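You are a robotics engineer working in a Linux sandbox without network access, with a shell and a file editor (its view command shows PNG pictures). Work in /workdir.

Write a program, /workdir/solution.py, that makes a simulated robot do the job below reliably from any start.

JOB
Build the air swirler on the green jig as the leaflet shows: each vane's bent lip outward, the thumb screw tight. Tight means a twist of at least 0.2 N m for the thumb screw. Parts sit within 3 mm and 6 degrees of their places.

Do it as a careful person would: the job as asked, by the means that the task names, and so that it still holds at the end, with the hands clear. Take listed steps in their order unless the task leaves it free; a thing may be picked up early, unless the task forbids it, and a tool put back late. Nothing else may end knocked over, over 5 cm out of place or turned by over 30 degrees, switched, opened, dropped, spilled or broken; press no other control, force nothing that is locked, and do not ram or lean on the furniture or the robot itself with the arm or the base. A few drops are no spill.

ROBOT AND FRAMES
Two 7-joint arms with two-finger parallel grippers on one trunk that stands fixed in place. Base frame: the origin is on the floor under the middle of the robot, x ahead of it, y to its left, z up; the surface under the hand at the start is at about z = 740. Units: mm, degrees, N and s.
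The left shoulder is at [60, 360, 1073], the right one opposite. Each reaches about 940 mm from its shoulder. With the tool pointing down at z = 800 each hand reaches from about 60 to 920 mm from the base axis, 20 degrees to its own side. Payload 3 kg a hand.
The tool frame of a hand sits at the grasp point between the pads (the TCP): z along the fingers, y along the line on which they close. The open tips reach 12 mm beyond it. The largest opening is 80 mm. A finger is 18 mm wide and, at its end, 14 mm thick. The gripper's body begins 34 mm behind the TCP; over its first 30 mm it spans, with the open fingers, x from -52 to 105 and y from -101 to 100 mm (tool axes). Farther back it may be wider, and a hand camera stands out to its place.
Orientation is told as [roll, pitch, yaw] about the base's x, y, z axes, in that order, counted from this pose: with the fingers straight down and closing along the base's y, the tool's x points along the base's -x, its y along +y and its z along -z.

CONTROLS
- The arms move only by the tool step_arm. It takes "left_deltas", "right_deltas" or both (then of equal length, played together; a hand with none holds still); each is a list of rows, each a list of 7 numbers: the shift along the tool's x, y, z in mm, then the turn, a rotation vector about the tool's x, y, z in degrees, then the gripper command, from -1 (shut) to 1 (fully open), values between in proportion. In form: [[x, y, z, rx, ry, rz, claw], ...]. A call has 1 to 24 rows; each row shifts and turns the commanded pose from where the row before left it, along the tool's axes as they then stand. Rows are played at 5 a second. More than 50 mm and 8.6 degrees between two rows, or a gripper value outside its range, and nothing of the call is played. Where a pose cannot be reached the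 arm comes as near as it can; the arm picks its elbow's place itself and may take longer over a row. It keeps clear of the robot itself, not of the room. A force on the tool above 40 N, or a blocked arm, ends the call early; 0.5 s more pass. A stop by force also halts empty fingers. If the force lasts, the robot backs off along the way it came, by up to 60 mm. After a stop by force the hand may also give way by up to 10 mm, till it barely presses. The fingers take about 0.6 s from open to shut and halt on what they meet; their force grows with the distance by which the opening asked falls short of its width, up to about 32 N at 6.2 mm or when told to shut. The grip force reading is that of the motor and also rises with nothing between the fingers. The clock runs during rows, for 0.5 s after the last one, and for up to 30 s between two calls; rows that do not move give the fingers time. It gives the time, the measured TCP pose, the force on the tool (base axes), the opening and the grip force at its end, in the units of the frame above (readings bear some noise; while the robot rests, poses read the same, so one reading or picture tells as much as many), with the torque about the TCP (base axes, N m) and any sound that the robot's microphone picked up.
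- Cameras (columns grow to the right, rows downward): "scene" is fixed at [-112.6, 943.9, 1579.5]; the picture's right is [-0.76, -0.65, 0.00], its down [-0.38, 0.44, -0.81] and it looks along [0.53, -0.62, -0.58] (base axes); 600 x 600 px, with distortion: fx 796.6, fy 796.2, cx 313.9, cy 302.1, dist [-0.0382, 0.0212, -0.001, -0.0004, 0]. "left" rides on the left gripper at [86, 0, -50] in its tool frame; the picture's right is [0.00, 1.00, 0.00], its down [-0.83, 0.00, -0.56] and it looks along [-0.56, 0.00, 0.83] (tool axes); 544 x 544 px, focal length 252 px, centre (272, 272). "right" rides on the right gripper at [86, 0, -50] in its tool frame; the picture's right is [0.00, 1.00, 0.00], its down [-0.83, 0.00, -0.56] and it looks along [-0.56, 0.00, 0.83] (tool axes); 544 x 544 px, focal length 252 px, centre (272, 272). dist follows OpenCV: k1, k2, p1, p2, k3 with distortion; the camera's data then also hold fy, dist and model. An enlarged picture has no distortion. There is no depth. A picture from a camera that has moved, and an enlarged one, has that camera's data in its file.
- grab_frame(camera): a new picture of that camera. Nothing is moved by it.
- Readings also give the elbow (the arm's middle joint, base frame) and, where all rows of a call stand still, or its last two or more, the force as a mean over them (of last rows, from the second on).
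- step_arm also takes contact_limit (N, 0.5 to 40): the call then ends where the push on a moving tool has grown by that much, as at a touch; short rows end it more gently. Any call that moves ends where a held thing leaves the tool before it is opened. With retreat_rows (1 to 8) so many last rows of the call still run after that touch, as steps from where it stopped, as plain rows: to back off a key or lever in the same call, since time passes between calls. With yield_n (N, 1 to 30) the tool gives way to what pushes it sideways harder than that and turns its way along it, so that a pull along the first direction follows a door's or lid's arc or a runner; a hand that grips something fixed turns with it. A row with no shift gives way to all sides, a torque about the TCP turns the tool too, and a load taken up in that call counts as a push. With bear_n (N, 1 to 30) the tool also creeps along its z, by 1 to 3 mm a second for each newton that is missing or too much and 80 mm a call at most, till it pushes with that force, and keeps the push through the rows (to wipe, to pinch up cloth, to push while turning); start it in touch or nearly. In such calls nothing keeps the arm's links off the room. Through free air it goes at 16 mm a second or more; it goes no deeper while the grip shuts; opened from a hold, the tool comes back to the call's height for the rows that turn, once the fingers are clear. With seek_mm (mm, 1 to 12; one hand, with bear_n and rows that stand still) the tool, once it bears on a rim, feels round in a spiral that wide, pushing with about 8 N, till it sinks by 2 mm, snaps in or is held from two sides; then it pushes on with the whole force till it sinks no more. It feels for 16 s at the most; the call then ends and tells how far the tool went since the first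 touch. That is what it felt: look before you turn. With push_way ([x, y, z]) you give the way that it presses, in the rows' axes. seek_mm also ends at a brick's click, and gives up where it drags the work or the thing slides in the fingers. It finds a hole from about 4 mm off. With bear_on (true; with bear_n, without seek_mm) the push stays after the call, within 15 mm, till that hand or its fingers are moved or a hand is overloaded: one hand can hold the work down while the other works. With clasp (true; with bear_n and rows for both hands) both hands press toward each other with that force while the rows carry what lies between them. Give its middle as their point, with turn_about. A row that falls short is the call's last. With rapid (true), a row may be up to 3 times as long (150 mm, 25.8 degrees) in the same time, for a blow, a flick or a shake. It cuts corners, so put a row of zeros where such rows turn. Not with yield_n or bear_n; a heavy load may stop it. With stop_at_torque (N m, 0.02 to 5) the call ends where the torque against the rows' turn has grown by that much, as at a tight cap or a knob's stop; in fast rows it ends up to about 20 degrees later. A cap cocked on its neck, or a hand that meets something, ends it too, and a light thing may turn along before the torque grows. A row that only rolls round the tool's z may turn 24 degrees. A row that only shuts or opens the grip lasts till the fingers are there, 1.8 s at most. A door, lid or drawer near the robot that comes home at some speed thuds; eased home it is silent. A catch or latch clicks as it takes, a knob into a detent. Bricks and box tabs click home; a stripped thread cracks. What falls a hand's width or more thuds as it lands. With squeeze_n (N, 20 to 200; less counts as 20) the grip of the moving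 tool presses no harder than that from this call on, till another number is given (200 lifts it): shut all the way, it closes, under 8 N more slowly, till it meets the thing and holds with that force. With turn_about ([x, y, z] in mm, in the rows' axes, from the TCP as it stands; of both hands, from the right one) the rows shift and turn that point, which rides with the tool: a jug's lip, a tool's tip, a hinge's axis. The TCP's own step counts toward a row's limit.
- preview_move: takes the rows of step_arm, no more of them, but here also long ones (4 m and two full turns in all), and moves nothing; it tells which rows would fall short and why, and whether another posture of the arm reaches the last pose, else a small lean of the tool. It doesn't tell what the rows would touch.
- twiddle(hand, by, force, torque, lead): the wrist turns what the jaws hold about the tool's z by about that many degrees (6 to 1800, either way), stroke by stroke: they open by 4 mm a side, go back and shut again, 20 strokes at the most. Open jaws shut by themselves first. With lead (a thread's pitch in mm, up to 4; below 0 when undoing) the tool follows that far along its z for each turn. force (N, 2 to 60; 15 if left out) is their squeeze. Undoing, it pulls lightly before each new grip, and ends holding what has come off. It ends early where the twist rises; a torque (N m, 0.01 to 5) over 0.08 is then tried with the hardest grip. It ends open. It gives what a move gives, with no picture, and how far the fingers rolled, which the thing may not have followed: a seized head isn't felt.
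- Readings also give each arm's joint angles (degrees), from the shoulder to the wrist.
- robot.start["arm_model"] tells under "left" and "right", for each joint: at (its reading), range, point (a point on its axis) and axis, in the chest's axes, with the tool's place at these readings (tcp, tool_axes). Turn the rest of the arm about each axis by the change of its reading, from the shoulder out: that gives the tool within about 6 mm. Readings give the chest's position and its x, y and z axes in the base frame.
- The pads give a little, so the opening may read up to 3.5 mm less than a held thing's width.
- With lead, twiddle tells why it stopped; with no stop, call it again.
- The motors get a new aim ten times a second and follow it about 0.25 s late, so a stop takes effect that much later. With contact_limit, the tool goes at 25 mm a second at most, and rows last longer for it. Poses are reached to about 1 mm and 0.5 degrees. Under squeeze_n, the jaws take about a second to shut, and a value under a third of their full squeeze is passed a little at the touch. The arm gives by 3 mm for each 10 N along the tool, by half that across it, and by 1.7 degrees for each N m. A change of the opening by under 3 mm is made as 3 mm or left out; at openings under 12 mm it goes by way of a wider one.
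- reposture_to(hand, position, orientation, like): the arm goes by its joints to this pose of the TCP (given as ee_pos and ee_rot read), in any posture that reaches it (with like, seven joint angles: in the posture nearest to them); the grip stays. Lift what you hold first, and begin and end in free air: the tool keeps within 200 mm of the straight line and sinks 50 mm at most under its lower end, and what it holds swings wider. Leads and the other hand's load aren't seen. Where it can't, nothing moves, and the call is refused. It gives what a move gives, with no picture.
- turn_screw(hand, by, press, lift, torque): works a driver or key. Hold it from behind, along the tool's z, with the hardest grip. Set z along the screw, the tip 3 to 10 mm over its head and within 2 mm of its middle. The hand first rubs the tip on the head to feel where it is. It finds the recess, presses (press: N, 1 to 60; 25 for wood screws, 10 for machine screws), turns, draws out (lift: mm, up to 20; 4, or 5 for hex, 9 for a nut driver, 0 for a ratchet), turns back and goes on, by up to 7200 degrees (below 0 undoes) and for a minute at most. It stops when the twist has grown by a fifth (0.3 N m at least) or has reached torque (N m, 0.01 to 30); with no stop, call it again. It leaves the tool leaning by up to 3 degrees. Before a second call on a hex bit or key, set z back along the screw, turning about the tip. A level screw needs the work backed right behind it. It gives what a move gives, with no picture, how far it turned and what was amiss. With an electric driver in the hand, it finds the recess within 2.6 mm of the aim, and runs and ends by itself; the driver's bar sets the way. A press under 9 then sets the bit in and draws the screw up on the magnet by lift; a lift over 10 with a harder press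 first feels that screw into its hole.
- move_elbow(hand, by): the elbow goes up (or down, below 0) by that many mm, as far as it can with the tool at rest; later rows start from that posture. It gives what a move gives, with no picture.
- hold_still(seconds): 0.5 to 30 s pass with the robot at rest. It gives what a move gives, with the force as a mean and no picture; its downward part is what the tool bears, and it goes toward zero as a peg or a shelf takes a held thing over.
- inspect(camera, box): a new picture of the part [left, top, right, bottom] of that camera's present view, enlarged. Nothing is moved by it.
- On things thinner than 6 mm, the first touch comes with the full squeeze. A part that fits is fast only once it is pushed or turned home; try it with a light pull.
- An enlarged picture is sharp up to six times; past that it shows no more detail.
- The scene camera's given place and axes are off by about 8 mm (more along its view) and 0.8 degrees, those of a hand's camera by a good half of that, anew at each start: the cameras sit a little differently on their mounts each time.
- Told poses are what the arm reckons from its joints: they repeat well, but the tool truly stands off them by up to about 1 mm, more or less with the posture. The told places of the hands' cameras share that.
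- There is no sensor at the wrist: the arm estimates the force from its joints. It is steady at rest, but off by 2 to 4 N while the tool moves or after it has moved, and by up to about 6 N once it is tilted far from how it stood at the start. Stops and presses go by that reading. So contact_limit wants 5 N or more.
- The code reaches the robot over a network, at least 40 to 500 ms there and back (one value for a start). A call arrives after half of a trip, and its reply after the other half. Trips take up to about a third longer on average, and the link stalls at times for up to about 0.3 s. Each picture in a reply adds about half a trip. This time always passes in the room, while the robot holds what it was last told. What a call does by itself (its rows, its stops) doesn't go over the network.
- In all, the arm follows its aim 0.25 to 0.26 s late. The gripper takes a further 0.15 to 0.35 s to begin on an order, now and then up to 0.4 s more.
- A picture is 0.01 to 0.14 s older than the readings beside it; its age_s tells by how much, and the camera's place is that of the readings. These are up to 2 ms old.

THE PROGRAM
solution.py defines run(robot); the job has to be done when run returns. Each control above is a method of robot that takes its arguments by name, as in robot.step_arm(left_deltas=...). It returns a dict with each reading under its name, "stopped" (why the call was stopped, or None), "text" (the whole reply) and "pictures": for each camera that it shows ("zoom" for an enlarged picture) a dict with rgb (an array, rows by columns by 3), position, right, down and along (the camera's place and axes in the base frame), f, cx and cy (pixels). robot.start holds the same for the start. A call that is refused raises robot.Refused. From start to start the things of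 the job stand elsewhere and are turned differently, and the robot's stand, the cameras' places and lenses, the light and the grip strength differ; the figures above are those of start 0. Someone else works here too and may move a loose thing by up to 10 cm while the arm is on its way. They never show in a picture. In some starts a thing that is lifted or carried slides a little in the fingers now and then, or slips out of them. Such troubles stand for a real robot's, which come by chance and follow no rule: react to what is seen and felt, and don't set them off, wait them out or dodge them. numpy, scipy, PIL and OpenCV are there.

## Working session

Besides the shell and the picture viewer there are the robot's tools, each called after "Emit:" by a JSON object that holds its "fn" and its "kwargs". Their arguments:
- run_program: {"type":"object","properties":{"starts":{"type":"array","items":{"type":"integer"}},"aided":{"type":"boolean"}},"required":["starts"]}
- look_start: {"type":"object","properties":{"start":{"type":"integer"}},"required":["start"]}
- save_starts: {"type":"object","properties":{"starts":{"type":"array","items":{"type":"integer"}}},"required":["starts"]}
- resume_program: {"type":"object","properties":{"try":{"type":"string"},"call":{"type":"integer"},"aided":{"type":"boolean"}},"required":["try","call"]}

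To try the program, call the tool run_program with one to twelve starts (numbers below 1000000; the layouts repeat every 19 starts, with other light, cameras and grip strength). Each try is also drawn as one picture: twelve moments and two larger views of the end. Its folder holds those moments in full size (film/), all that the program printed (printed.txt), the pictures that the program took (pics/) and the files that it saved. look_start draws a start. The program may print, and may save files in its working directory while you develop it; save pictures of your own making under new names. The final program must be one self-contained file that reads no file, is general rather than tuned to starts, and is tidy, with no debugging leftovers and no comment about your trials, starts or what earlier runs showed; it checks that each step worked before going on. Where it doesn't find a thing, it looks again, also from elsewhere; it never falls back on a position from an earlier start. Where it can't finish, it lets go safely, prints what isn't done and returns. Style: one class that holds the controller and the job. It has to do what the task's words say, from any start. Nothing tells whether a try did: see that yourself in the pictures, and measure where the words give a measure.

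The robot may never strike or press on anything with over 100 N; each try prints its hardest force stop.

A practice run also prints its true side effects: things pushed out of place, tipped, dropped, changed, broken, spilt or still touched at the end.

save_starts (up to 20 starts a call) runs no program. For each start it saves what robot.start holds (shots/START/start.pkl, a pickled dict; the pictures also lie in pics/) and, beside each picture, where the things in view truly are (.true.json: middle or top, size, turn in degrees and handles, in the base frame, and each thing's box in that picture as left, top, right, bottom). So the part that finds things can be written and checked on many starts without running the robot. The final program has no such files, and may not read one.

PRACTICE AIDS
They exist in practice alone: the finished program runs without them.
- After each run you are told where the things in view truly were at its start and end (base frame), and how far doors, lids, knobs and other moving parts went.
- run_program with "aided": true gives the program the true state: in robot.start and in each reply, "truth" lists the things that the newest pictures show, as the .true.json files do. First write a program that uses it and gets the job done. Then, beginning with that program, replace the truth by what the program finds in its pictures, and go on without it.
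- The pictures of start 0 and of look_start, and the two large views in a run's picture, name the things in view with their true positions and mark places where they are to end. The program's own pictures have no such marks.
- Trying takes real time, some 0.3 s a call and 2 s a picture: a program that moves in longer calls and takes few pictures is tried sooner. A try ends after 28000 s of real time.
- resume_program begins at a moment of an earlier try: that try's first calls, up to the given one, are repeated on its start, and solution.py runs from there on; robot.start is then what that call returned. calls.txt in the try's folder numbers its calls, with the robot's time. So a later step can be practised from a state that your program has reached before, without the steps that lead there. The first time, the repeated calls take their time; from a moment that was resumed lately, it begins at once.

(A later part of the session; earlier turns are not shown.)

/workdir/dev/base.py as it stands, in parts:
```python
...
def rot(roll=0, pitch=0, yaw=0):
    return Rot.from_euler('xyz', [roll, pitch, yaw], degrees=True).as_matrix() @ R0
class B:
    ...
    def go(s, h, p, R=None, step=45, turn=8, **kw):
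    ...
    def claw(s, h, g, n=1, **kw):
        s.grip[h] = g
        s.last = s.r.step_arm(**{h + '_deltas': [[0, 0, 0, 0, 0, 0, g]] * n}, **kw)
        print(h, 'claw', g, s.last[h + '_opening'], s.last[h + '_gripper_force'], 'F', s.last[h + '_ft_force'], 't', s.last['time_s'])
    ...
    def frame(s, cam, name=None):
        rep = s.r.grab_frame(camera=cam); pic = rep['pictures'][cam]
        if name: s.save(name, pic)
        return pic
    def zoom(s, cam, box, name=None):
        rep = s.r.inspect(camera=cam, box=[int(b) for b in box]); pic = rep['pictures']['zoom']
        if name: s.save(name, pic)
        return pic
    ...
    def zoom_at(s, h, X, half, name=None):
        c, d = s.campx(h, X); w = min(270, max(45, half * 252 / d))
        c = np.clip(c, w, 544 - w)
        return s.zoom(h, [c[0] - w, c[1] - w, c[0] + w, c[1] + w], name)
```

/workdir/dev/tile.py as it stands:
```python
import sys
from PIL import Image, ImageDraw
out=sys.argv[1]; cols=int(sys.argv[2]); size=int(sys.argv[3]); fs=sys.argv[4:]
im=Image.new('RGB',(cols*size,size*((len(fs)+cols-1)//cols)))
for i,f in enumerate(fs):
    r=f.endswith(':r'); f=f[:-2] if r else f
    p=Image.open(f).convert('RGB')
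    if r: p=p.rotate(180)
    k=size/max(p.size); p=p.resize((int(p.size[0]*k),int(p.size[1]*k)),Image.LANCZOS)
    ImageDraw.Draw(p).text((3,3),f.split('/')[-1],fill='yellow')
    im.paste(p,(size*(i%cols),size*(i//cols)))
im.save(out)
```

View /tmp/a.png

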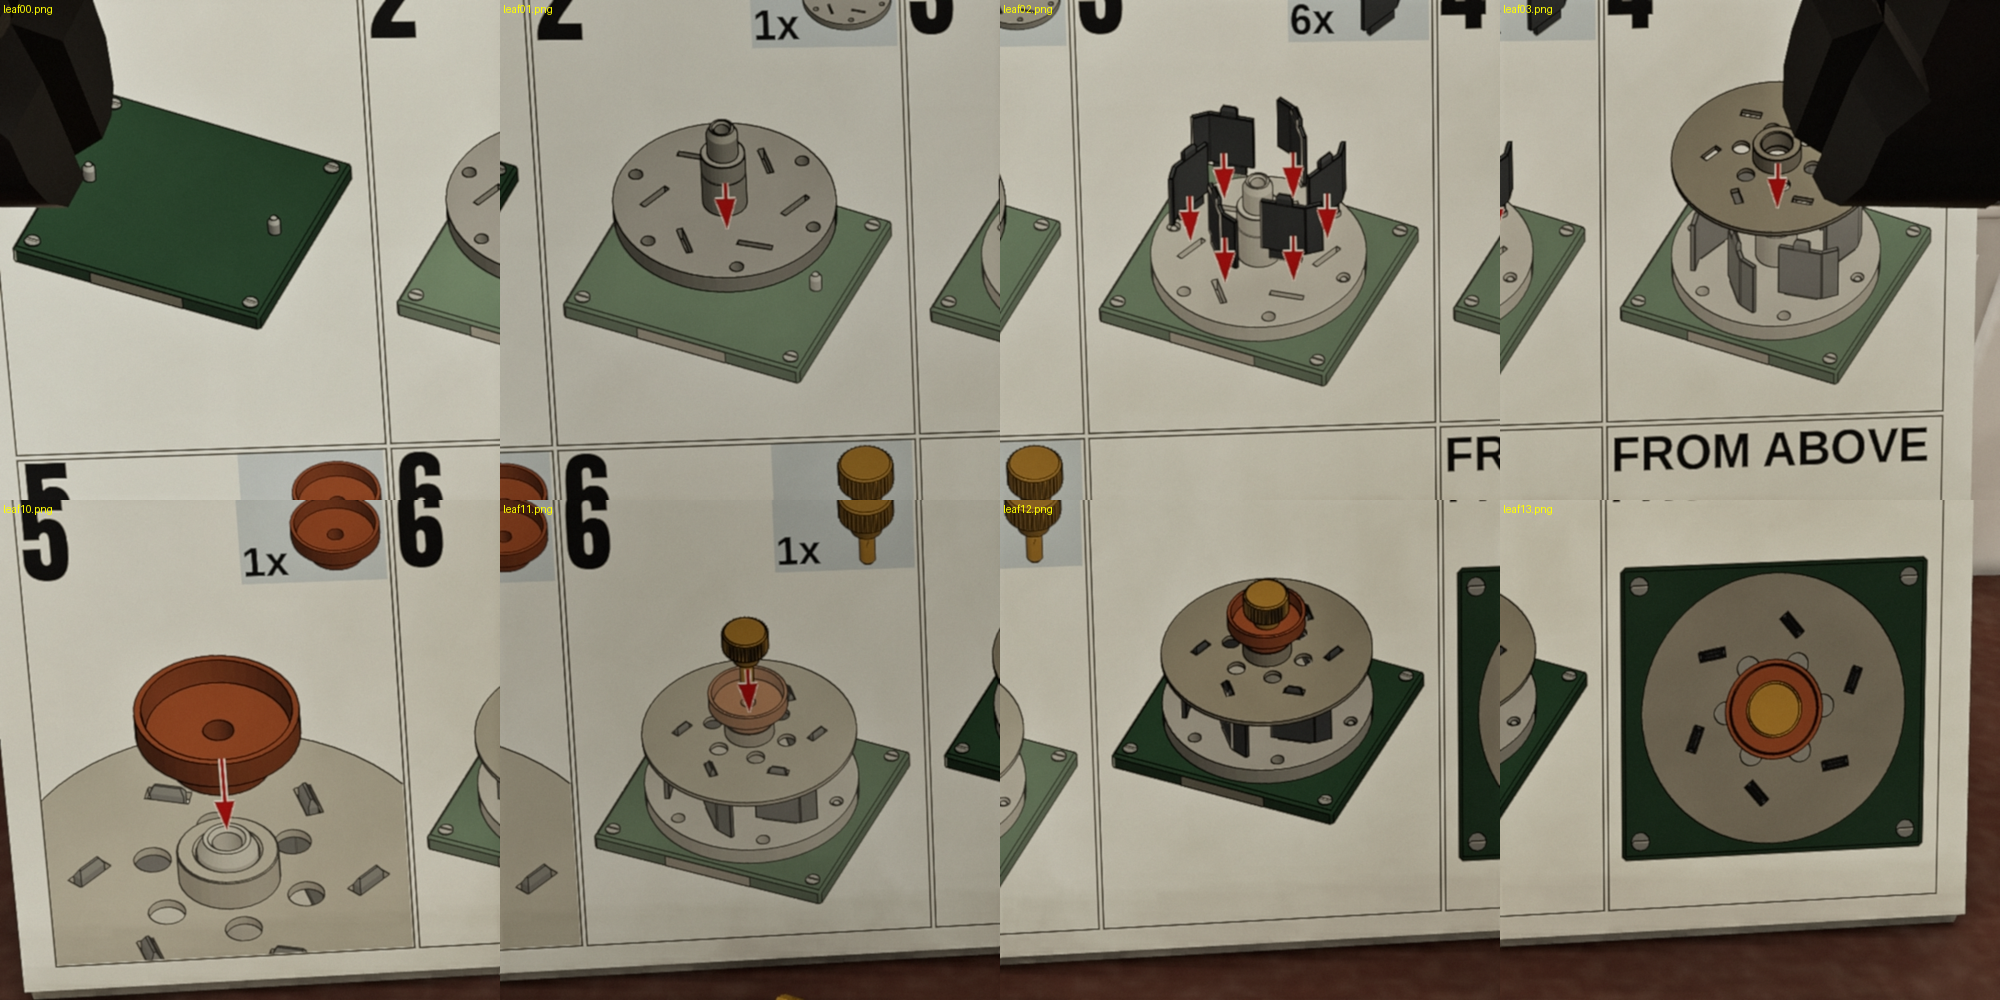

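View /tmp/b.png

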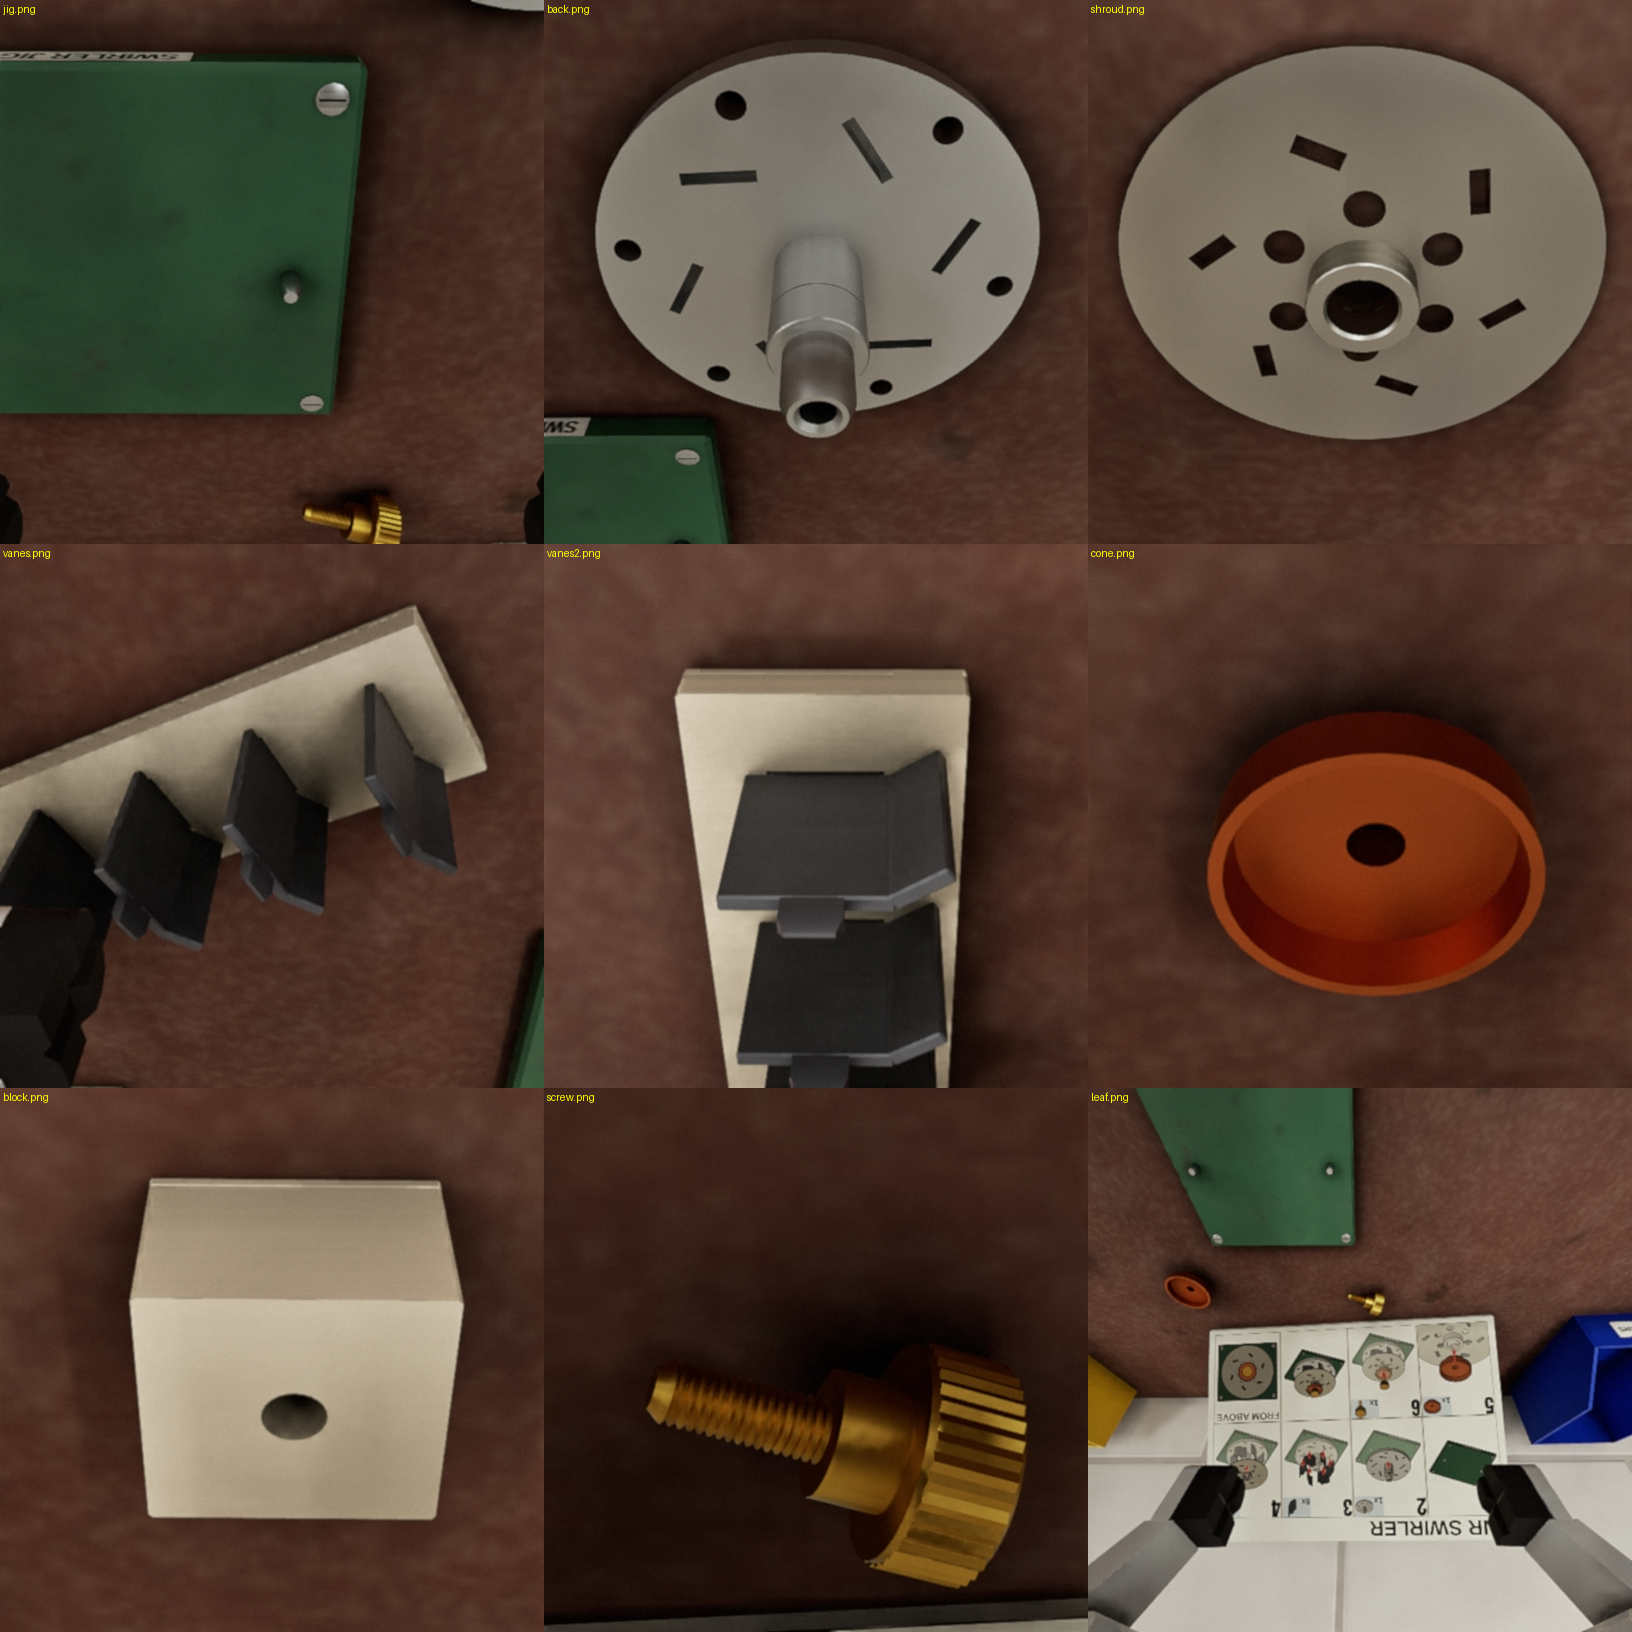

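```bash
cd /workdir; cat > dev/jigs.py <<'E'
import pickle, numpy as np, cv2, json, glob
from PIL import Image
def project(pic,X):
    d=X-pic['position']; z=d@pic['along']; x=d@pic['right']/z; y=d@pic['down']/z
    if 'dist' in pic:
        k1,k2,p1,p2,k3=pic['dist']; r2=x*x+y*y; g=1+k1*r2+k2*r2*r2+k3*r2**3
        x,y=x*g+2*p1*x*y+p2*(r2+2*x*x), y*g+p1*(r2+2*y*y)+2*p2*x*y
    return pic['cx']+pic['f']*x, pic['cy']+pic.get('fy',pic['f'])*y
xs=np.arange(1100,300,-2.);ys=np.arange(700,-600,-2.)
G=np.stack(np.broadcast_arrays(xs[:,None],ys[None,:],750.),-1)
for s in range(19):
    d=pickle.load(open(f'shots/{s}/start.pkl','rb'))
    pic=d['pictures']['scene']; u,v=project(pic,G)
    o=cv2.remap(pic['rgb'],u.astype('f4'),v.astype('f4'),cv2.INTER_LINEAR).astype(float)
    m=((o[...,1]>o[...,0]*1.2)&(o[...,1]>o[...,2]*1.05)).astype('u1'); m[xs>900]=0
    n,l,st,c=cv2.connectedComponentsWithStats(m); i=1+np.argmax(st[1:,4])
    r=cv2.minAreaRect(np.argwhere(l==i).astype('f4'))
    J=np.array([1100-2*r[0][0],700-2*r[0][1]])
    th={}
    for f in glob.glob(f'shots/{s}/pics/*.true.json'):
        for t in json.load(open(f))['things']: th[(t['name'],tuple(t['centre']))]=t
    L=np.array([60,360]);R=-np.array([-60,360])
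    dd=lambda p:(int(np.linalg.norm(np.array(p[:2])-L)),int(np.linalg.norm(np.array(p[:2])-R)))
    V=[dd(k[1]) for k in th if k[0]=='swirl vane']
    print(s,J.round(),np.round(np.array(r[1])*2),round(r[2]),'jig L,R',dd(J),'vanes',np.max(V,0),{k[0][:6]:dd(k[1]) for k in th if k[0] in('flame cone','thumb screw','screw block','back plate','shroud plate')})
E
python3 dev/jigs.py; python3 - <<'E'
import pickle,numpy as np
for s in (0,1,2,3):
    d=pickle.load(open(f'/workdir/shots/{s}/start.pkl','rb'))
    for c in ('left','right'):
        p=d['pictures'][c]; print(s,c,p['f'],p['cx'],p['cy'],p['position']-d[c+'_ee_pos'],p['along'],d[c+'_ee_rot'], 'dist' in p)
E
```

```text
0 [636.  23.] [154. 142.] 89 jig L,R (667, 691) vanes [804 506] {'back p': (495, 663), 'shroud': (523, 953), 'flame ': (852, 756), 'thumb ': (775, 868), 'screw ': (898, 669)}
1 [658. 119.] [139. 148.] 1 jig L,R (644, 766) vanes [637 604] {'back p': (629, 909), 'shroud': (655, 1066), 'flame ': (911, 714), 'thumb ': (759, 675), 'screw ': (834, 692)}
2 [681. 115.] [150. 138.] 90 jig L,R (667, 781) vanes [830 631] {'back p': (438, 716), 'shroud': (619, 1022), 'flame ': (582, 612), 'thumb ': (960, 730), 'screw ': (904, 727)}
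3 [740.  18.] [140. 152.] 0 jig L,R (761, 778) vanes [925 645] {'back p': (699, 891), 'shroud': (725, 1075), 'flame ': (624, 694), 'thumb ': (743, 686), 'screw ': (974, 767)}
4 [821. 105.] [149. 144.] 89 jig L,R (802, 891) vanes [878 727] {'back p': (572, 740), 'shroud': (770, 1091), 'flame ': (781, 980), 'thumb ': (980, 881), 'screw ': (984, 825)}
5 [598.  12.] [140. 156.] 0 jig L,R (640, 654) vanes [834 590] {'back p': (607, 827), 'shroud': (540, 972), 'flame ': (503, 529), 'thumb ': (963, 711), 'screw ': (862, 619)}
6 [726.  59.] [150. 136.] 90 jig L,R (730, 786) vanes [836 671] {'back p': (567, 625), 'shroud': (613, 983), 'flame ': (898, 878), 'thumb ': (936, 833)}
7 [708.  32.] [152. 140.] 90 jig L,R (726, 757) vanes [950 636] {'back p': (554, 647), 'shroud': (675, 1015), 'flame ': (830, 884), 'thumb ': (789, 486), 'screw ': (936, 718)}
8 [656.  73.] [154. 144.] 90 jig L,R (661, 736) vanes [707 557] {'back p': (568, 866), 'shroud': (600, 1072), 'flame ': (566, 635), 'thumb ': (739, 688), 'screw ': (865, 679)}
9 [752.  17.] [158. 144.] 90 jig L,R (772, 788) vanes [937 724] {'back p': (568, 683), 'shroud': (679, 951), 'flame ': (851, 528), 'thumb ': (944, 600)}
10 [689.  42.] [152. 142.] 90 jig L,R (704, 746) vanes [875 618] {'back p': (525, 693), 'shroud': (573, 939), 'flame ': (628, 621), 'thumb ': (993, 637), 'screw ': (936, 718)}
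11 [642.   1.] [154. 136.] 90 jig L,R (683, 684) vanes [879 617] {'back p': (506, 711), 'shroud': (446, 893), 'flame ': (1026, 833), 'thumb ': (663, 558), 'screw ': (898, 669)}
12 [657. -27.] [150. 138.] 90 jig L,R (711, 683) vanes [820 491] {'back p': (481, 704), 'shroud': (567, 942), 'flame ': (986, 638), 'thumb ': (894, 730), 'screw ': (933, 662)}
13 [748.  45.] [158. 140.] 90 jig L,R (756, 798) vanes [898 666] {'back p': (759, 985), 'shroud': (669, 1058), 'flame ': (943, 868), 'thumb ': (628, 693), 'screw ': (944, 776)}
14 [594.  54.] [156. 140.] 90 jig L,R (615, 675) vanes [758 503] {'back p': (485, 787), 'shroud': (600, 1022), 'flame ': (885, 702), 'thumb ': (891, 533), 'screw ': (828, 630)}
15 [605. 126.] [152. 142.] 90 jig L,R (593, 730) vanes [802 600] {'back p': (471, 809), 'shroud': (575, 1039), 'flame ': (911, 751), 'thumb ': (654, 860), 'screw ': (795, 645)}
16 [711.  70.] [146. 156.] 0 jig L,R (712, 780) vanes [748 627] {'back p': (560, 878), 'shroud': (613, 1071), 'flame ': (576, 758), 'thumb ': (846, 565), 'screw ': (904, 727)}
17 [685.  95.] [149. 137.] 89 jig L,R (678, 773) vanes [790 555] {'back p': (704, 914), 'shroud': (644, 1075), 'flame ': (893, 821), 'thumb ': (844, 886), 'screw ': (904, 727)}
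18 [727. 139.] [154. 146.] 90 jig L,R (702, 833) vanes [670 633] {'back p': (486, 680), 'shroud': (598, 981), 'flame ': (821, 888), 'thumb ': (835, 801), 'screw ': (874, 740)}
0 left 252.4 272.0 272.0 [-86.1   0.   49.7] [ 5.646e-01  8.000e-04 -8.254e-01] [0.0, 0.0, 0.0] False
0 right 252.4 272.0 272.0 [-85.2   0.5  50.3] [ 5.640e-01 -6.000e-04 -8.258e-01] [0.0, 0.0, -0.1] False
1 left 252.4 272.0 272.0 [-86.2   0.   49.8] [ 5.616e-01  3.000e-04 -8.274e-01] [0.0, 0.0, -0.1] False
1 right 252.4 272.0 272.0 [-86.5  -0.8  50.4] [ 0.5618  0.002  -0.8273] [0.0, 0.0, 0.1] False
2 left 252.4 272.0 272.0 [-86.5  -0.1  49.4] [ 5.616e-01  5.000e-04 -8.274e-01] [-0.1, 0.0, 0.1] False
2 right 252.4 272.0 272.0 [-86.5  -0.5  50.4] [ 0.561   0.0009 -0.8278] [0.1, 0.1, -0.1] False
3 left 252.4 272.0 272.0 [-86.4  -0.1  49.8] [ 5.631e-01 -1.000e-04 -8.264e-01] [0.0, 0.0, 0.0] False
3 right 252.4 272.0 272.0 [-85.9   0.8  50.4] [ 5.631e-01  4.000e-04 -8.265e-01] [0.0, 0.0, 0.0] False
```

```bash
cd /workdir; python3 - <<'E'
import pickle,numpy as np,sys
sys.path.insert(0,'dev')
from base import *
for n,h in (('leaf','left'),('jig','left'),('back','left'),('shroud','left'),('screw','left'),('vanes','right'),('vanes2','right'),('cone','right'),('block','right')):
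    d=pickle.load(open(f'runs/002_start0/{n}.pkl','rb')); p=d['pic']; r=d['read']
    R=rot(*r[h+'_ee_rot']); t=np.array(r[h+'_ee_pos'])
    C=np.array([p['right'],p['down'],p['along']]).T
    print(n,h,np.round(R.T@(p['position']-t),2),np.round(R.T@p['along'],4),np.round(R.T@p['right'],4),p['f'],p['cx'],p['cy'],p['age_s'])
print(r.keys())
E
cat > dev/e2.py <<'E'
def run(robot):
    b = B(robot)
    h='right'
    b.go('left', [520, 200, 960], rot(0, 0, 0))
    b.go(h, [482, -109, 850], rot(0, 0, 25))
    b.claw(h, -0.6, 4)
    b.zoom(h,[182,250,362,430],'pre')
    b.go(h, [482-3*.906, -109-3*.42, 780], rot(0, 0, 25), step=20)
    b.zoom(h,[182,330,362,510],'pre2')
    b.claw(h, -1, 5)
    print(b.last['text'])
    b.zoom(h,[182,310,362,490],'held0')
    b.go(h, [482-3*.906, -109-3*.42, 830], rot(0, 0, 25), step=10)
    b.zoom(h,[182,280,362,460],'held1')
    b.go(h, [500, -100, 900], rot(0, 0, 0))
    b.frame(h,'held_full')
    # side view by left camera
    b.go('left', [500, 130, 950], rot(-35, 0, 0)@Rot.from_euler('z',90,degrees=True).as_matrix())
    b.frame('left','side_full')
    b.zoom_at('left',[500,-100,885],45,'side')
    b.zoom_at('left',[500,-100,930],120,'side_big')
    b.go(h, [500, -100, 900], rot(0, 0, 90))
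    b.zoom_at('left',[500,-100,885],45,'side2')
    b.zoom_at('left',[500,-100,930],120,'side2_big')
    b.go(h, [500, -100, 900], rot(0, 0, 45))
    b.zoom_at('left',[500,-100,885],45,'side3')
    print(b.last['text'])
E
cat dev/base.py dev/e2.py > solution.py
```

```text
leaf left [ 86.61  -0.28 -50.06] [-5.627e-01 -1.000e-04  8.266e-01] [-0.e+00  1.e+00  1.e-04] 252.4 272.0 272.0 0.04
jig left [ 86.57   0.62 -50.3 ] [-0.5638  0.      0.8258] [2.e-04 1.e+00 2.e-04] 547.0 270.9 244.9 0.024
back left [ 85.82   0.31 -49.85] [-0.5614  0.002   0.8276] [ 9.0e-04  1.0e+00 -1.8e-03] 612.9 274.4 233.1 0.043
shroud left [ 8.657e+01 -4.000e-02 -5.025e+01] [-0.5652  0.0027  0.8249] [ 0.0019  1.     -0.0019] 621.2 274.5 236.3 0.045
screw left [ 8.637e+01  8.000e-02 -4.900e+01] [-5.640e-01  6.000e-04  8.258e-01] [1.3e-03 1.0e+00 1.0e-04] 1525.4 272.0 -6.0 0.029
vanes right [ 8.549e+01 -2.000e-02 -5.005e+01] [-0.5647  0.0022  0.8252] [ 7.0e-04  1.0e+00 -2.1e-03] 711.3 355.2 132.5 0.042
vanes2 right [ 86.04   0.29 -50.3 ] [-0.563   0.0039  0.8264] [ 0.0031  1.     -0.0027] 960.1 340.5 266.3 0.049
cone right [ 86.21   0.2  -50.35] [-5.642e-01 -7.000e-04  8.257e-01] [-9.e-04  1.e+00  2.e-04] 1183.5 276.7 112.6 0.035
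block right [ 85.32  -0.42 -50.05] [-0.5613 -0.0023  0.8276] [-0.0019  1.      0.0015] 1125.3 276.5 89.2 0.027
dict_keys(['stopped', 'text', 'time_s', 'left_ee_pos', 'left_ee_rot', 'left_ft_force', 'left_moment', 'left_opening', 'left_gripper_force', 'left_joint angles', 'left_elbow', 'right_ee_pos', 'right_ee_rot', 'right_ft_force', 'right_moment', 'right_opening', 'right_gripper_force', 'right_joint angles', 'right_elbow', "right joints allow a turn about the tool's z of", 'chest position', 'chest axes', 'truth'])
```

Emit:
{"fn": "run_program", "kwargs": {"starts": [0], "aided": true}}

```text
start 0: the program ran to its end; ended at 26 s after 21 calls; force stops 0; side effects: sw vane1 is still touched; picture: runs/003_start0/film.png
truly, at the start (base frame, mm): back plate middle [502.0, 135.0, 773.0], turned 143.0 degrees; swirl vane middle [482.0, -109.0, 769.0], turned 25.0 degrees; swirl vane middle [497.0, -141.0, 769.0], turned 25.0 degrees; swirl vane middle [513.0, -174.0, 769.0], turned 25.0 degrees; swirl vane middle [528.0, -206.0, 769.0], turned 25.0 degrees; swirl vane middle [543.0, -239.0, 769.0], turned 25.0 degrees; swirl vane middle [559.0, -271.0, 769.0], turned 25.0 degrees; shroud plate middle [577.0, 441.0, 747.0], turned 116.0 degrees; flame cone middle [773.0, -108.0, 750.0], turned -2.0 degrees; thumb screw middle [793.0, 106.0, 754.0], turned -111.0 degrees; swirler leaflet middle [941.0, 87.0, 873.0], turned -86.0 degrees; vane comb middle [518.0, -194.0, 745.0], turned -65.0 degrees; screw block middle [720.0, -250.0, 754.0], turned -90.0 degrees
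truly, at the end (base frame, mm): back plate middle [502.0, 135.0, 773.0], turned 143.0 degrees; swirl vane middle [500.0, -95.0, 889.0], turned 46.0 degrees; swirl vane middle [496.0, -138.0, 769.0], turned 25.0 degrees; swirl vane middle [511.0, -171.0, 769.0], turned 25.0 degrees; swirl vane middle [526.0, -204.0, 769.0], turned 25.0 degrees; swirl vane middle [542.0, -236.0, 769.0], turned 25.0 degrees; swirl vane middle [557.0, -269.0, 769.0], turned 25.0 degrees; shroud plate middle [577.0, 441.0, 747.0], turned 116.0 degrees; flame cone middle [773.0, -108.0, 750.0], turned -2.0 degrees; thumb screw middle [793.0, 106.0, 754.0], turned -111.0 degrees; vane comb middle [517.0, -191.0, 745.0], turned -65.0 degrees; screw block middle [720.0, -250.0, 754.0], turned -90.0 degrees
left go [520. 200. 960.] err [ 0.4 -0.3  0.5] [0. 0. 0.] F [1.3, -0.5, 0.0] t 2.4 []
right go [ 482. -109.  850.] err [0.1 0.  0. ] [-0.13  0.05 -0.1 ] F [-0.6, -1.9, 0.6] t 4.7 []
right claw -0.6 15.5 0.1 F [1.3, -1.6, 0.2] t 7.0
right go [ 479.3 -110.3  780. ] err [-0.08 -0.04  0.4 ] [-0.04  0.09 -0.1 ] F [-0.2, -0.9, 0.0] t 8.7 []
right claw -1 2.6 31.9 F [0.1, -2.2, -0.8] t 10.9
time_s: 10.9
left_ee_pos: [520.2, 199.6, 960.4]
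left_ee_rot: [0.0, 0.0, 0.0]
left_ft_force: [0.7, 1.1, -0.9]
left_mean force: [0.75, 1.01, -0.89]
left_moment: [-0.26, 0.18, -0.01]
left_opening: 80.0
left_gripper_force: 0.0
left_joint angles: [15.4, -1.1, 3.9, 137.9, 0.1, 43.2, 19.2]
left_elbow: [131.9, 335.0, 1391.2]
right_ee_pos: [479.2, -110.1, 780.3]
right_ee_rot: [0.0, 0.0, 24.9]
right_ft_force: [0.1, -2.2, -0.8]
right_mean force: [0.04, -1.84, -0.63]
right_moment: [0.16, -0.05, 0.08]
right_opening: 2.6
right_gripper_force: 31.9
right_joint angles: [18.7, 24.6, 10.0, 137.9, -13.3, 18.4, 15.6]
right_elbow: [250.0, -281.1, 1327.1]
right joints allow a turn about the tool's z of: [160.0, -260.0]
chest position: [-0.1, -0.0, 1072.9]
chest axes: [[1.0, 0.0, 0.0], [0.0, 1.0, 0.0], [0.0, 0.0, 1.0]]
right go [ 479.3 -110.3  830. ] err [-0.58 -0.04 -0.5 ] [ 0.04 -0.09  0.3 ] F [0.5, 0.1, 0.2] t 12.8 []
right go [ 500. -100.  900.] err [ 0.5 -0.1  0.4] [-0.1  0.1  0.1] F [-0.3, -0.9, -0.2] t 14.6 []
left go [500. 130. 950.] err [-0.4  0.9 -0.1] [-0.2  -0.08  0.16] F [2.2, 1.1, 1.3] t 18.7 []
right go [ 500. -100.  900.] err [0.6 0.5 0.8] [ 0.3 -0.  -0.6] F [1.4, 0.1, -0.4] t 22.7 []
right go [ 500. -100.  900.] err [ 0.3 -0.4 -0.2] [-0.21 -0.21  0.5 ] F [0.1, -0.4, 0.1] t 25.3 []
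time_s: 25.3
left_ee_pos: [499.6, 130.8, 950.0]
left_ee_rot: [0.1, -35.1, -89.9]
left_ft_force: [2.1, 1.2, 1.3]
left_moment: [-0.14, 0.39, -0.11]
left_opening: 80.0
left_gripper_force: 0.0
left_joint angles: [21.9, -0.1, -0.6, 141.6, 57.3, 39.5, -114.6]
left_elbow: [136.1, 330.0, 1389.0]
right_ee_pos: [500.3, -100.4, 899.8]
right_ee_rot: [-0.3, 0.0, 45.5]
right_ft_force: [0.1, -0.4, 0.1]
right_moment: [0.05, 0.02, -0.08]
right_opening: 2.6
right_gripper_force: 32.6
right_joint angles: [14.1, 9.7, 16.2, 135.1, -5.1, 35.6, -11.3]
right_elbow: [182.1, -305.9, 1371.0]
right joints allow a turn about the tool's z of: [130.0, -230.0]
chest position: [-0.1, -0.0, 1072.9]
chest axes: [[1.0, 0.0, 0.0], [0.0, 1.0, 0.0], [0.0, 0.0, 1.0]]
```

```bash
cd /workdir/runs/003_start0; python3 ../../dev/tile.py /tmp/b.png 3 544 pre2.png held0.png held1.png held_full.png side.png side_big.png side2.png side2_big.png side3.png
```

```text
(no output)
```

View /tmp/b.png

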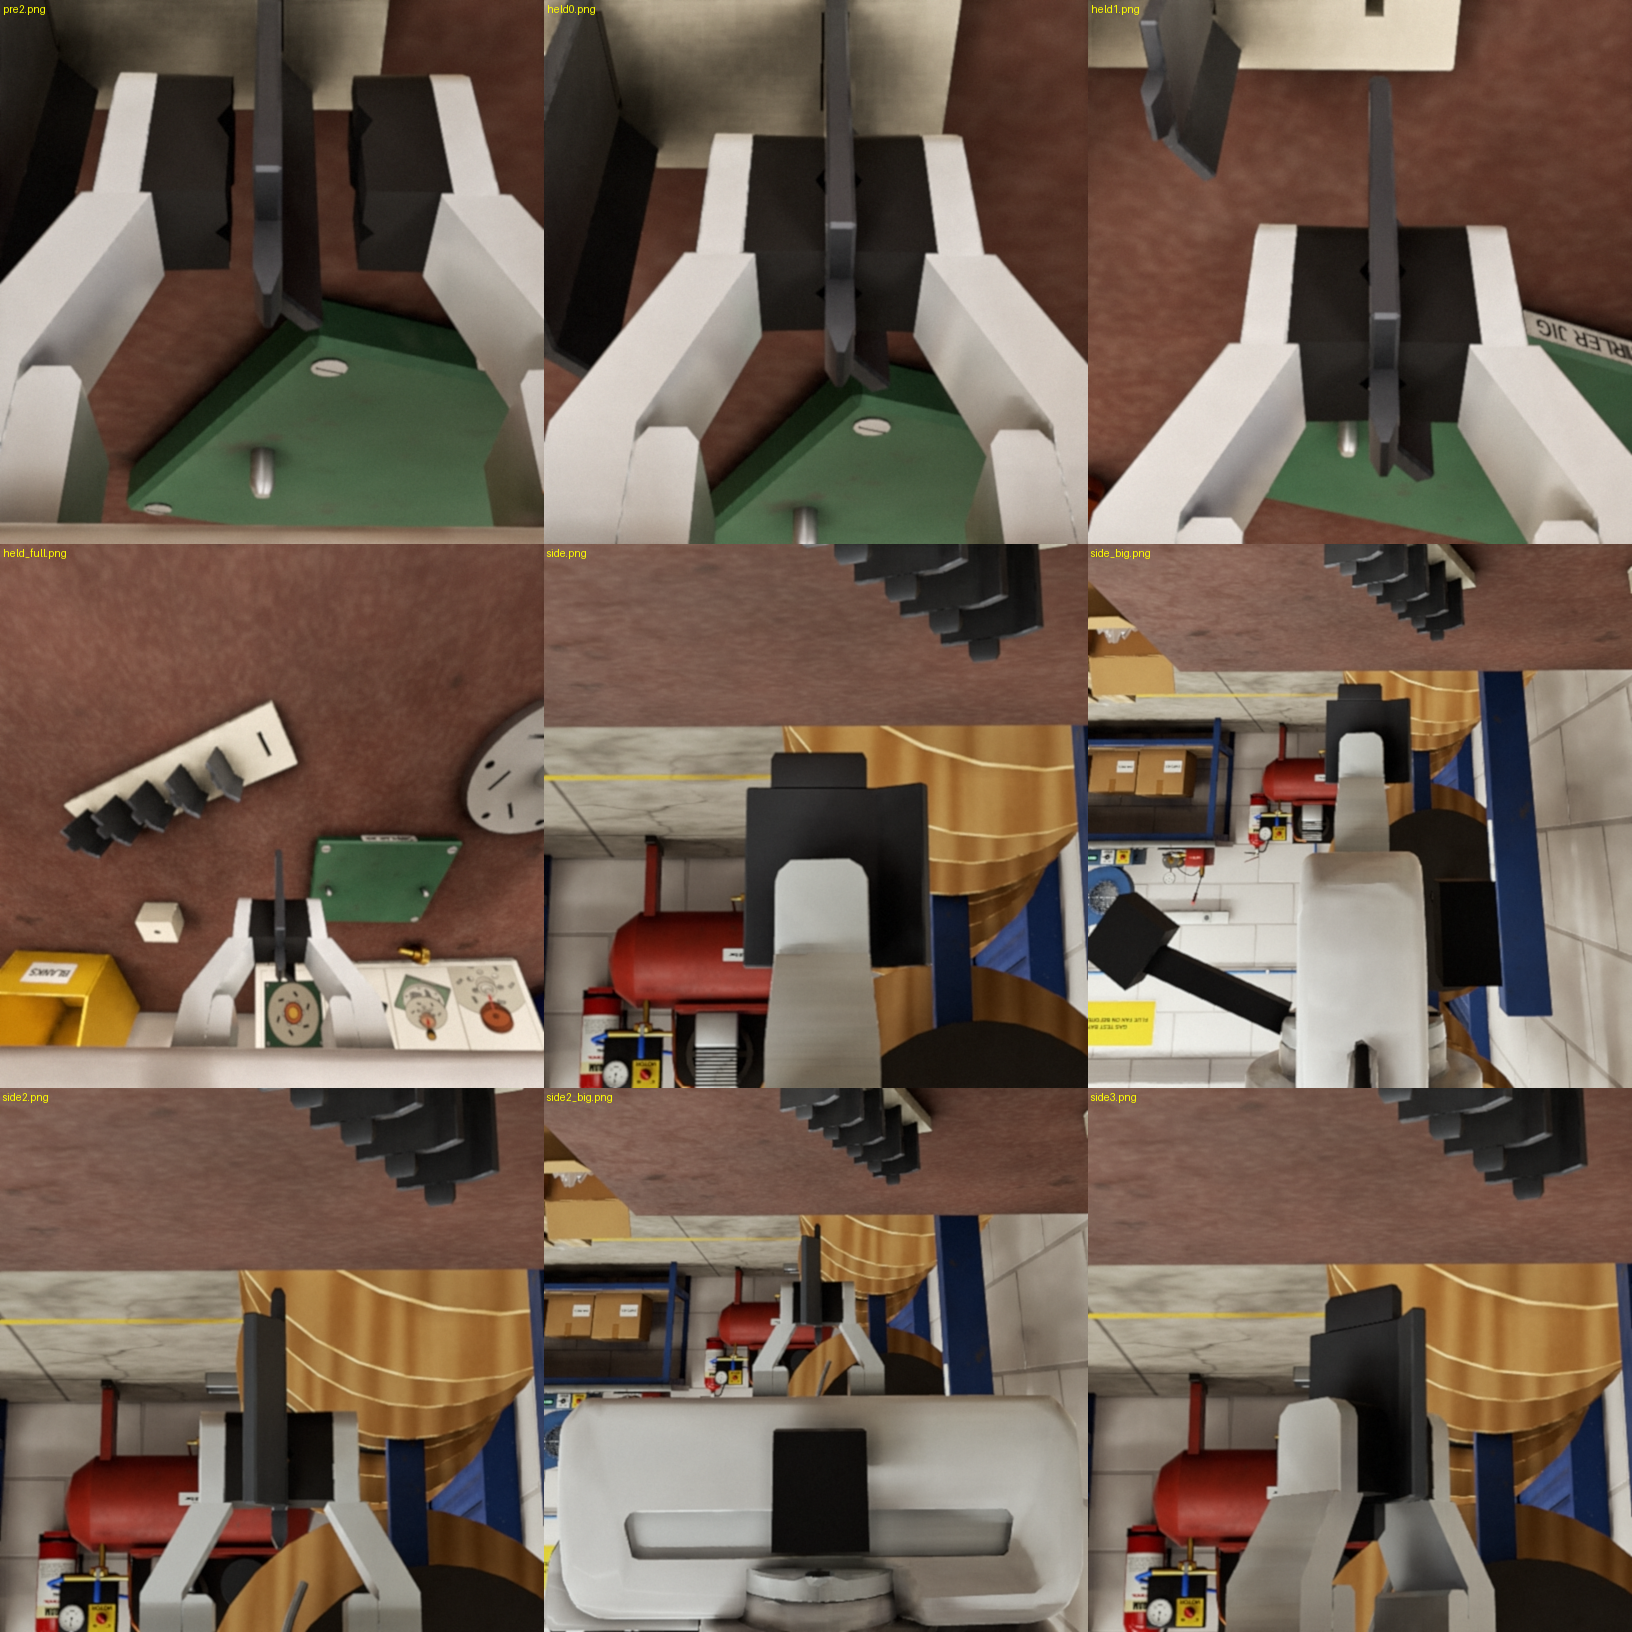

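```bash
cd /workdir; cat > dev/e3.py <<'E'
def run(robot):
    b = B(robot)
    h='right'
    def show(tag,r):
        print(tag, r['time_s'], r.get(h+'_ee_pos'), r.get(h+'_ee_rot'), r.get(h+'_ft_force'), r.get(h+'_opening'))
    b.go('left', [450, 400, 1000], rot(0, 0, 0))
    b.go(h, [640, 20, 850], rot(0, 0, 0)); show('go',b.last)
    for i in range(3):
        show('hold', robot.hold_still(seconds=0.5))
    r=robot.inspect(camera=h, box=[100,100,400,400]); show('insp',r); print(r['text']); print(r['pictures']['zoom']['position'])
    r=robot.grab_frame(camera=h); show('grab',r); print(r['text']); print(r['pictures'][h]['position'])
    for i in range(3):
        show('zero', robot.step_arm(right_deltas=[[0,0,0,0,0,0,1]]))
    for d in (0.2,0.2,0.2,0.2,0.2,-0.2,-0.2,-0.2,-0.2,-0.2,1,-1,3,-3):
        show(f'y{d}', robot.step_arm(right_deltas=[[0,d,0,0,0,0,1]]))
    show('hold', robot.hold_still(seconds=1))
    for d in (0.2,0.2,0.2,-0.2,-0.2,-0.2,2,-2):
        show(f'rz{d}', robot.step_arm(right_deltas=[[0,0,0,0,0,d,1]]))
    for d in (10,10,-10,-10):
        show(f'z{d}', robot.step_arm(right_deltas=[[0,0,d,0,0,0,1]]))
        show('hold', robot.hold_still(seconds=0.5))
    r=robot.preview_move(right_deltas=[[-50,0,0,0,0,0,1]]*4); print(r)
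    r=robot.preview_move(right_deltas=[[0,0,0,0,0,-200,1],[0,0,0,0,0,-100,1]]); print(r)
    for i in range(14):
        r=robot.step_arm(right_deltas=[[-12,8,0,0,0,0,1]]); show('far',r); print('   ',r['right_joint angles'],r['stopped'])
    print(r['text'])
E
cat dev/base.py dev/e3.py > solution.py
```

```text
(no output)
```

Emit:
{"fn": "run_program", "kwargs": {"starts": [0]}}

```text
start 0: the program crashed; ended at 9 s after 6 calls; force stops 0; side effects: none; picture: runs/004_start0/film.png
truly, at the start (base frame, mm): back plate middle [502.0, 135.0, 773.0], turned 143.0 degrees; swirl vane middle [482.0, -109.0, 769.0], turned 25.0 degrees; swirl vane middle [497.0, -141.0, 769.0], turned 25.0 degrees; swirl vane middle [513.0, -174.0, 769.0], turned 25.0 degrees; swirl vane middle [528.0, -206.0, 769.0], turned 25.0 degrees; swirl vane middle [543.0, -239.0, 769.0], turned 25.0 degrees; swirl vane middle [559.0, -271.0, 769.0], turned 25.0 degrees; shroud plate middle [577.0, 441.0, 747.0], turned 116.0 degrees; flame cone middle [773.0, -108.0, 750.0], turned -2.0 degrees; thumb screw middle [793.0, 106.0, 754.0], turned -111.0 degrees; swirler leaflet middle [941.0, 87.0, 873.0], turned -86.0 degrees; vane comb middle [518.0, -194.0, 745.0], turned -65.0 degrees; screw block middle [720.0, -250.0, 754.0], turned -90.0 degrees
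truly, at the end (base frame, mm): back plate middle [502.0, 135.0, 773.0], turned 143.0 degrees; swirl vane middle [482.0, -109.0, 769.0], turned 25.0 degrees; swirl vane middle [497.0, -141.0, 769.0], turned 25.0 degrees; swirl vane middle [513.0, -174.0, 769.0], turned 25.0 degrees; swirl vane middle [528.0, -206.0, 769.0], turned 25.0 degrees; swirl vane middle [543.0, -239.0, 769.0], turned 25.0 degrees; swirl vane middle [559.0, -271.0, 769.0], turned 25.0 degrees; shroud plate middle [577.0, 441.0, 747.0], turned 116.0 degrees; flame cone middle [773.0, -108.0, 750.0], turned -2.0 degrees; thumb screw middle [793.0, 106.0, 754.0], turned -111.0 degrees; vane comb middle [518.0, -194.0, 745.0], turned -65.0 degrees; screw block middle [720.0, -250.0, 754.0], turned -90.0 degrees; swirler leaflet middle [941.0, 87.0, 873.0], turned -86.0 degrees
left go [ 450.  400. 1000.] err [-0.5 -0.5 -0.3] [-0.1 -0.1  0.1] F [0.8, -0.3, -0.5] t 2.4 []
right go [640.  20. 850.] err [-0.3 -0.4  0.9] [-0.1  0.1 -0.2] F [1.0, -0.3, 1.3] t 5.3 []
go 5.3 [639.7, 19.6, 850.9] [-0.1, 0.1, -0.2] [1.0, -0.3, 1.3] 80.0
hold 6.4 [639.7, 19.3, 850.6] [0.0, 0.0, -0.1] [-0.3, -0.5, 0.7] 80.0
hold 7.6 [639.7, 19.3, 850.6] [0.0, 0.0, -0.1] [-0.4, -0.5, 0.9] 80.0
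hold 8.8 [639.7, 19.3, 850.6] [0.0, 0.0, -0.1] [-0.2, -0.5, 0.9] 80.0
Traceback (most recent call last):
  File "solution.py", line 66, in run
    r=robot.inspect(camera=h, box=[100,100,400,400]); show('insp',r); print(r['text']); print(r['pictures']['zoom']['position'])
                                                      ~~~~^^^^^^^^^^
  File "solution.py", line 61, in show
    print(tag, r['time_s'], r.get(h+'_ee_pos'), r.get(h+'_ee_rot'), r.get(h+'_ft_force'), r.get(h+'_opening'))
               ~^^^^^^^^^^
KeyError: 'time_s'
```

```bash
cd /workdir; cat runs/004_start0/printed.txt | cut -c1-600
```

```text
left go [ 450.  400. 1000.] err [-0.5 -0.5 -0.3] [-0.1 -0.1  0.1] F [0.8, -0.3, -0.5] t 2.4 []
right go [640.  20. 850.] err [-0.3 -0.4  0.9] [-0.1  0.1 -0.2] F [1.0, -0.3, 1.3] t 5.3 []
go 5.3 [639.7, 19.6, 850.9] [-0.1, 0.1, -0.2] [1.0, -0.3, 1.3] 80.0
hold 6.4 [639.7, 19.3, 850.6] [0.0, 0.0, -0.1] [-0.3, -0.5, 0.7] 80.0
hold 7.6 [639.7, 19.3, 850.6] [0.0, 0.0, -0.1] [-0.4, -0.5, 0.9] 80.0
hold 8.8 [639.7, 19.3, 850.6] [0.0, 0.0, -0.1] [-0.2, -0.5, 0.9] 80.0
Traceback (most recent call last):
  File "solution.py", line 66, in run
    r=robot.inspect(camera=h, box=[100,100,400,400]); show('insp',r); print(r['text']); print(r['pictures']['zoom']['position'])
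                                                      ~~~~^^^^^^^^^^
  File "solution.py", line 61, in show
    print(tag, r['time_s'], r.get(h+'_ee_pos'), r.get(h+'_ee_rot'), r.get(h+'_ft_force'), r.get(h+'_opening'))
               ~^^^^^^^^^^
KeyError: 'time_s'
```

```bash
cd /workdir; sed -i "s/r\['time_s'\]/r.get('time_s')/" dev/e3.py; cat dev/base.py dev/e3.py > solution.py
```

```text
(no output)
```

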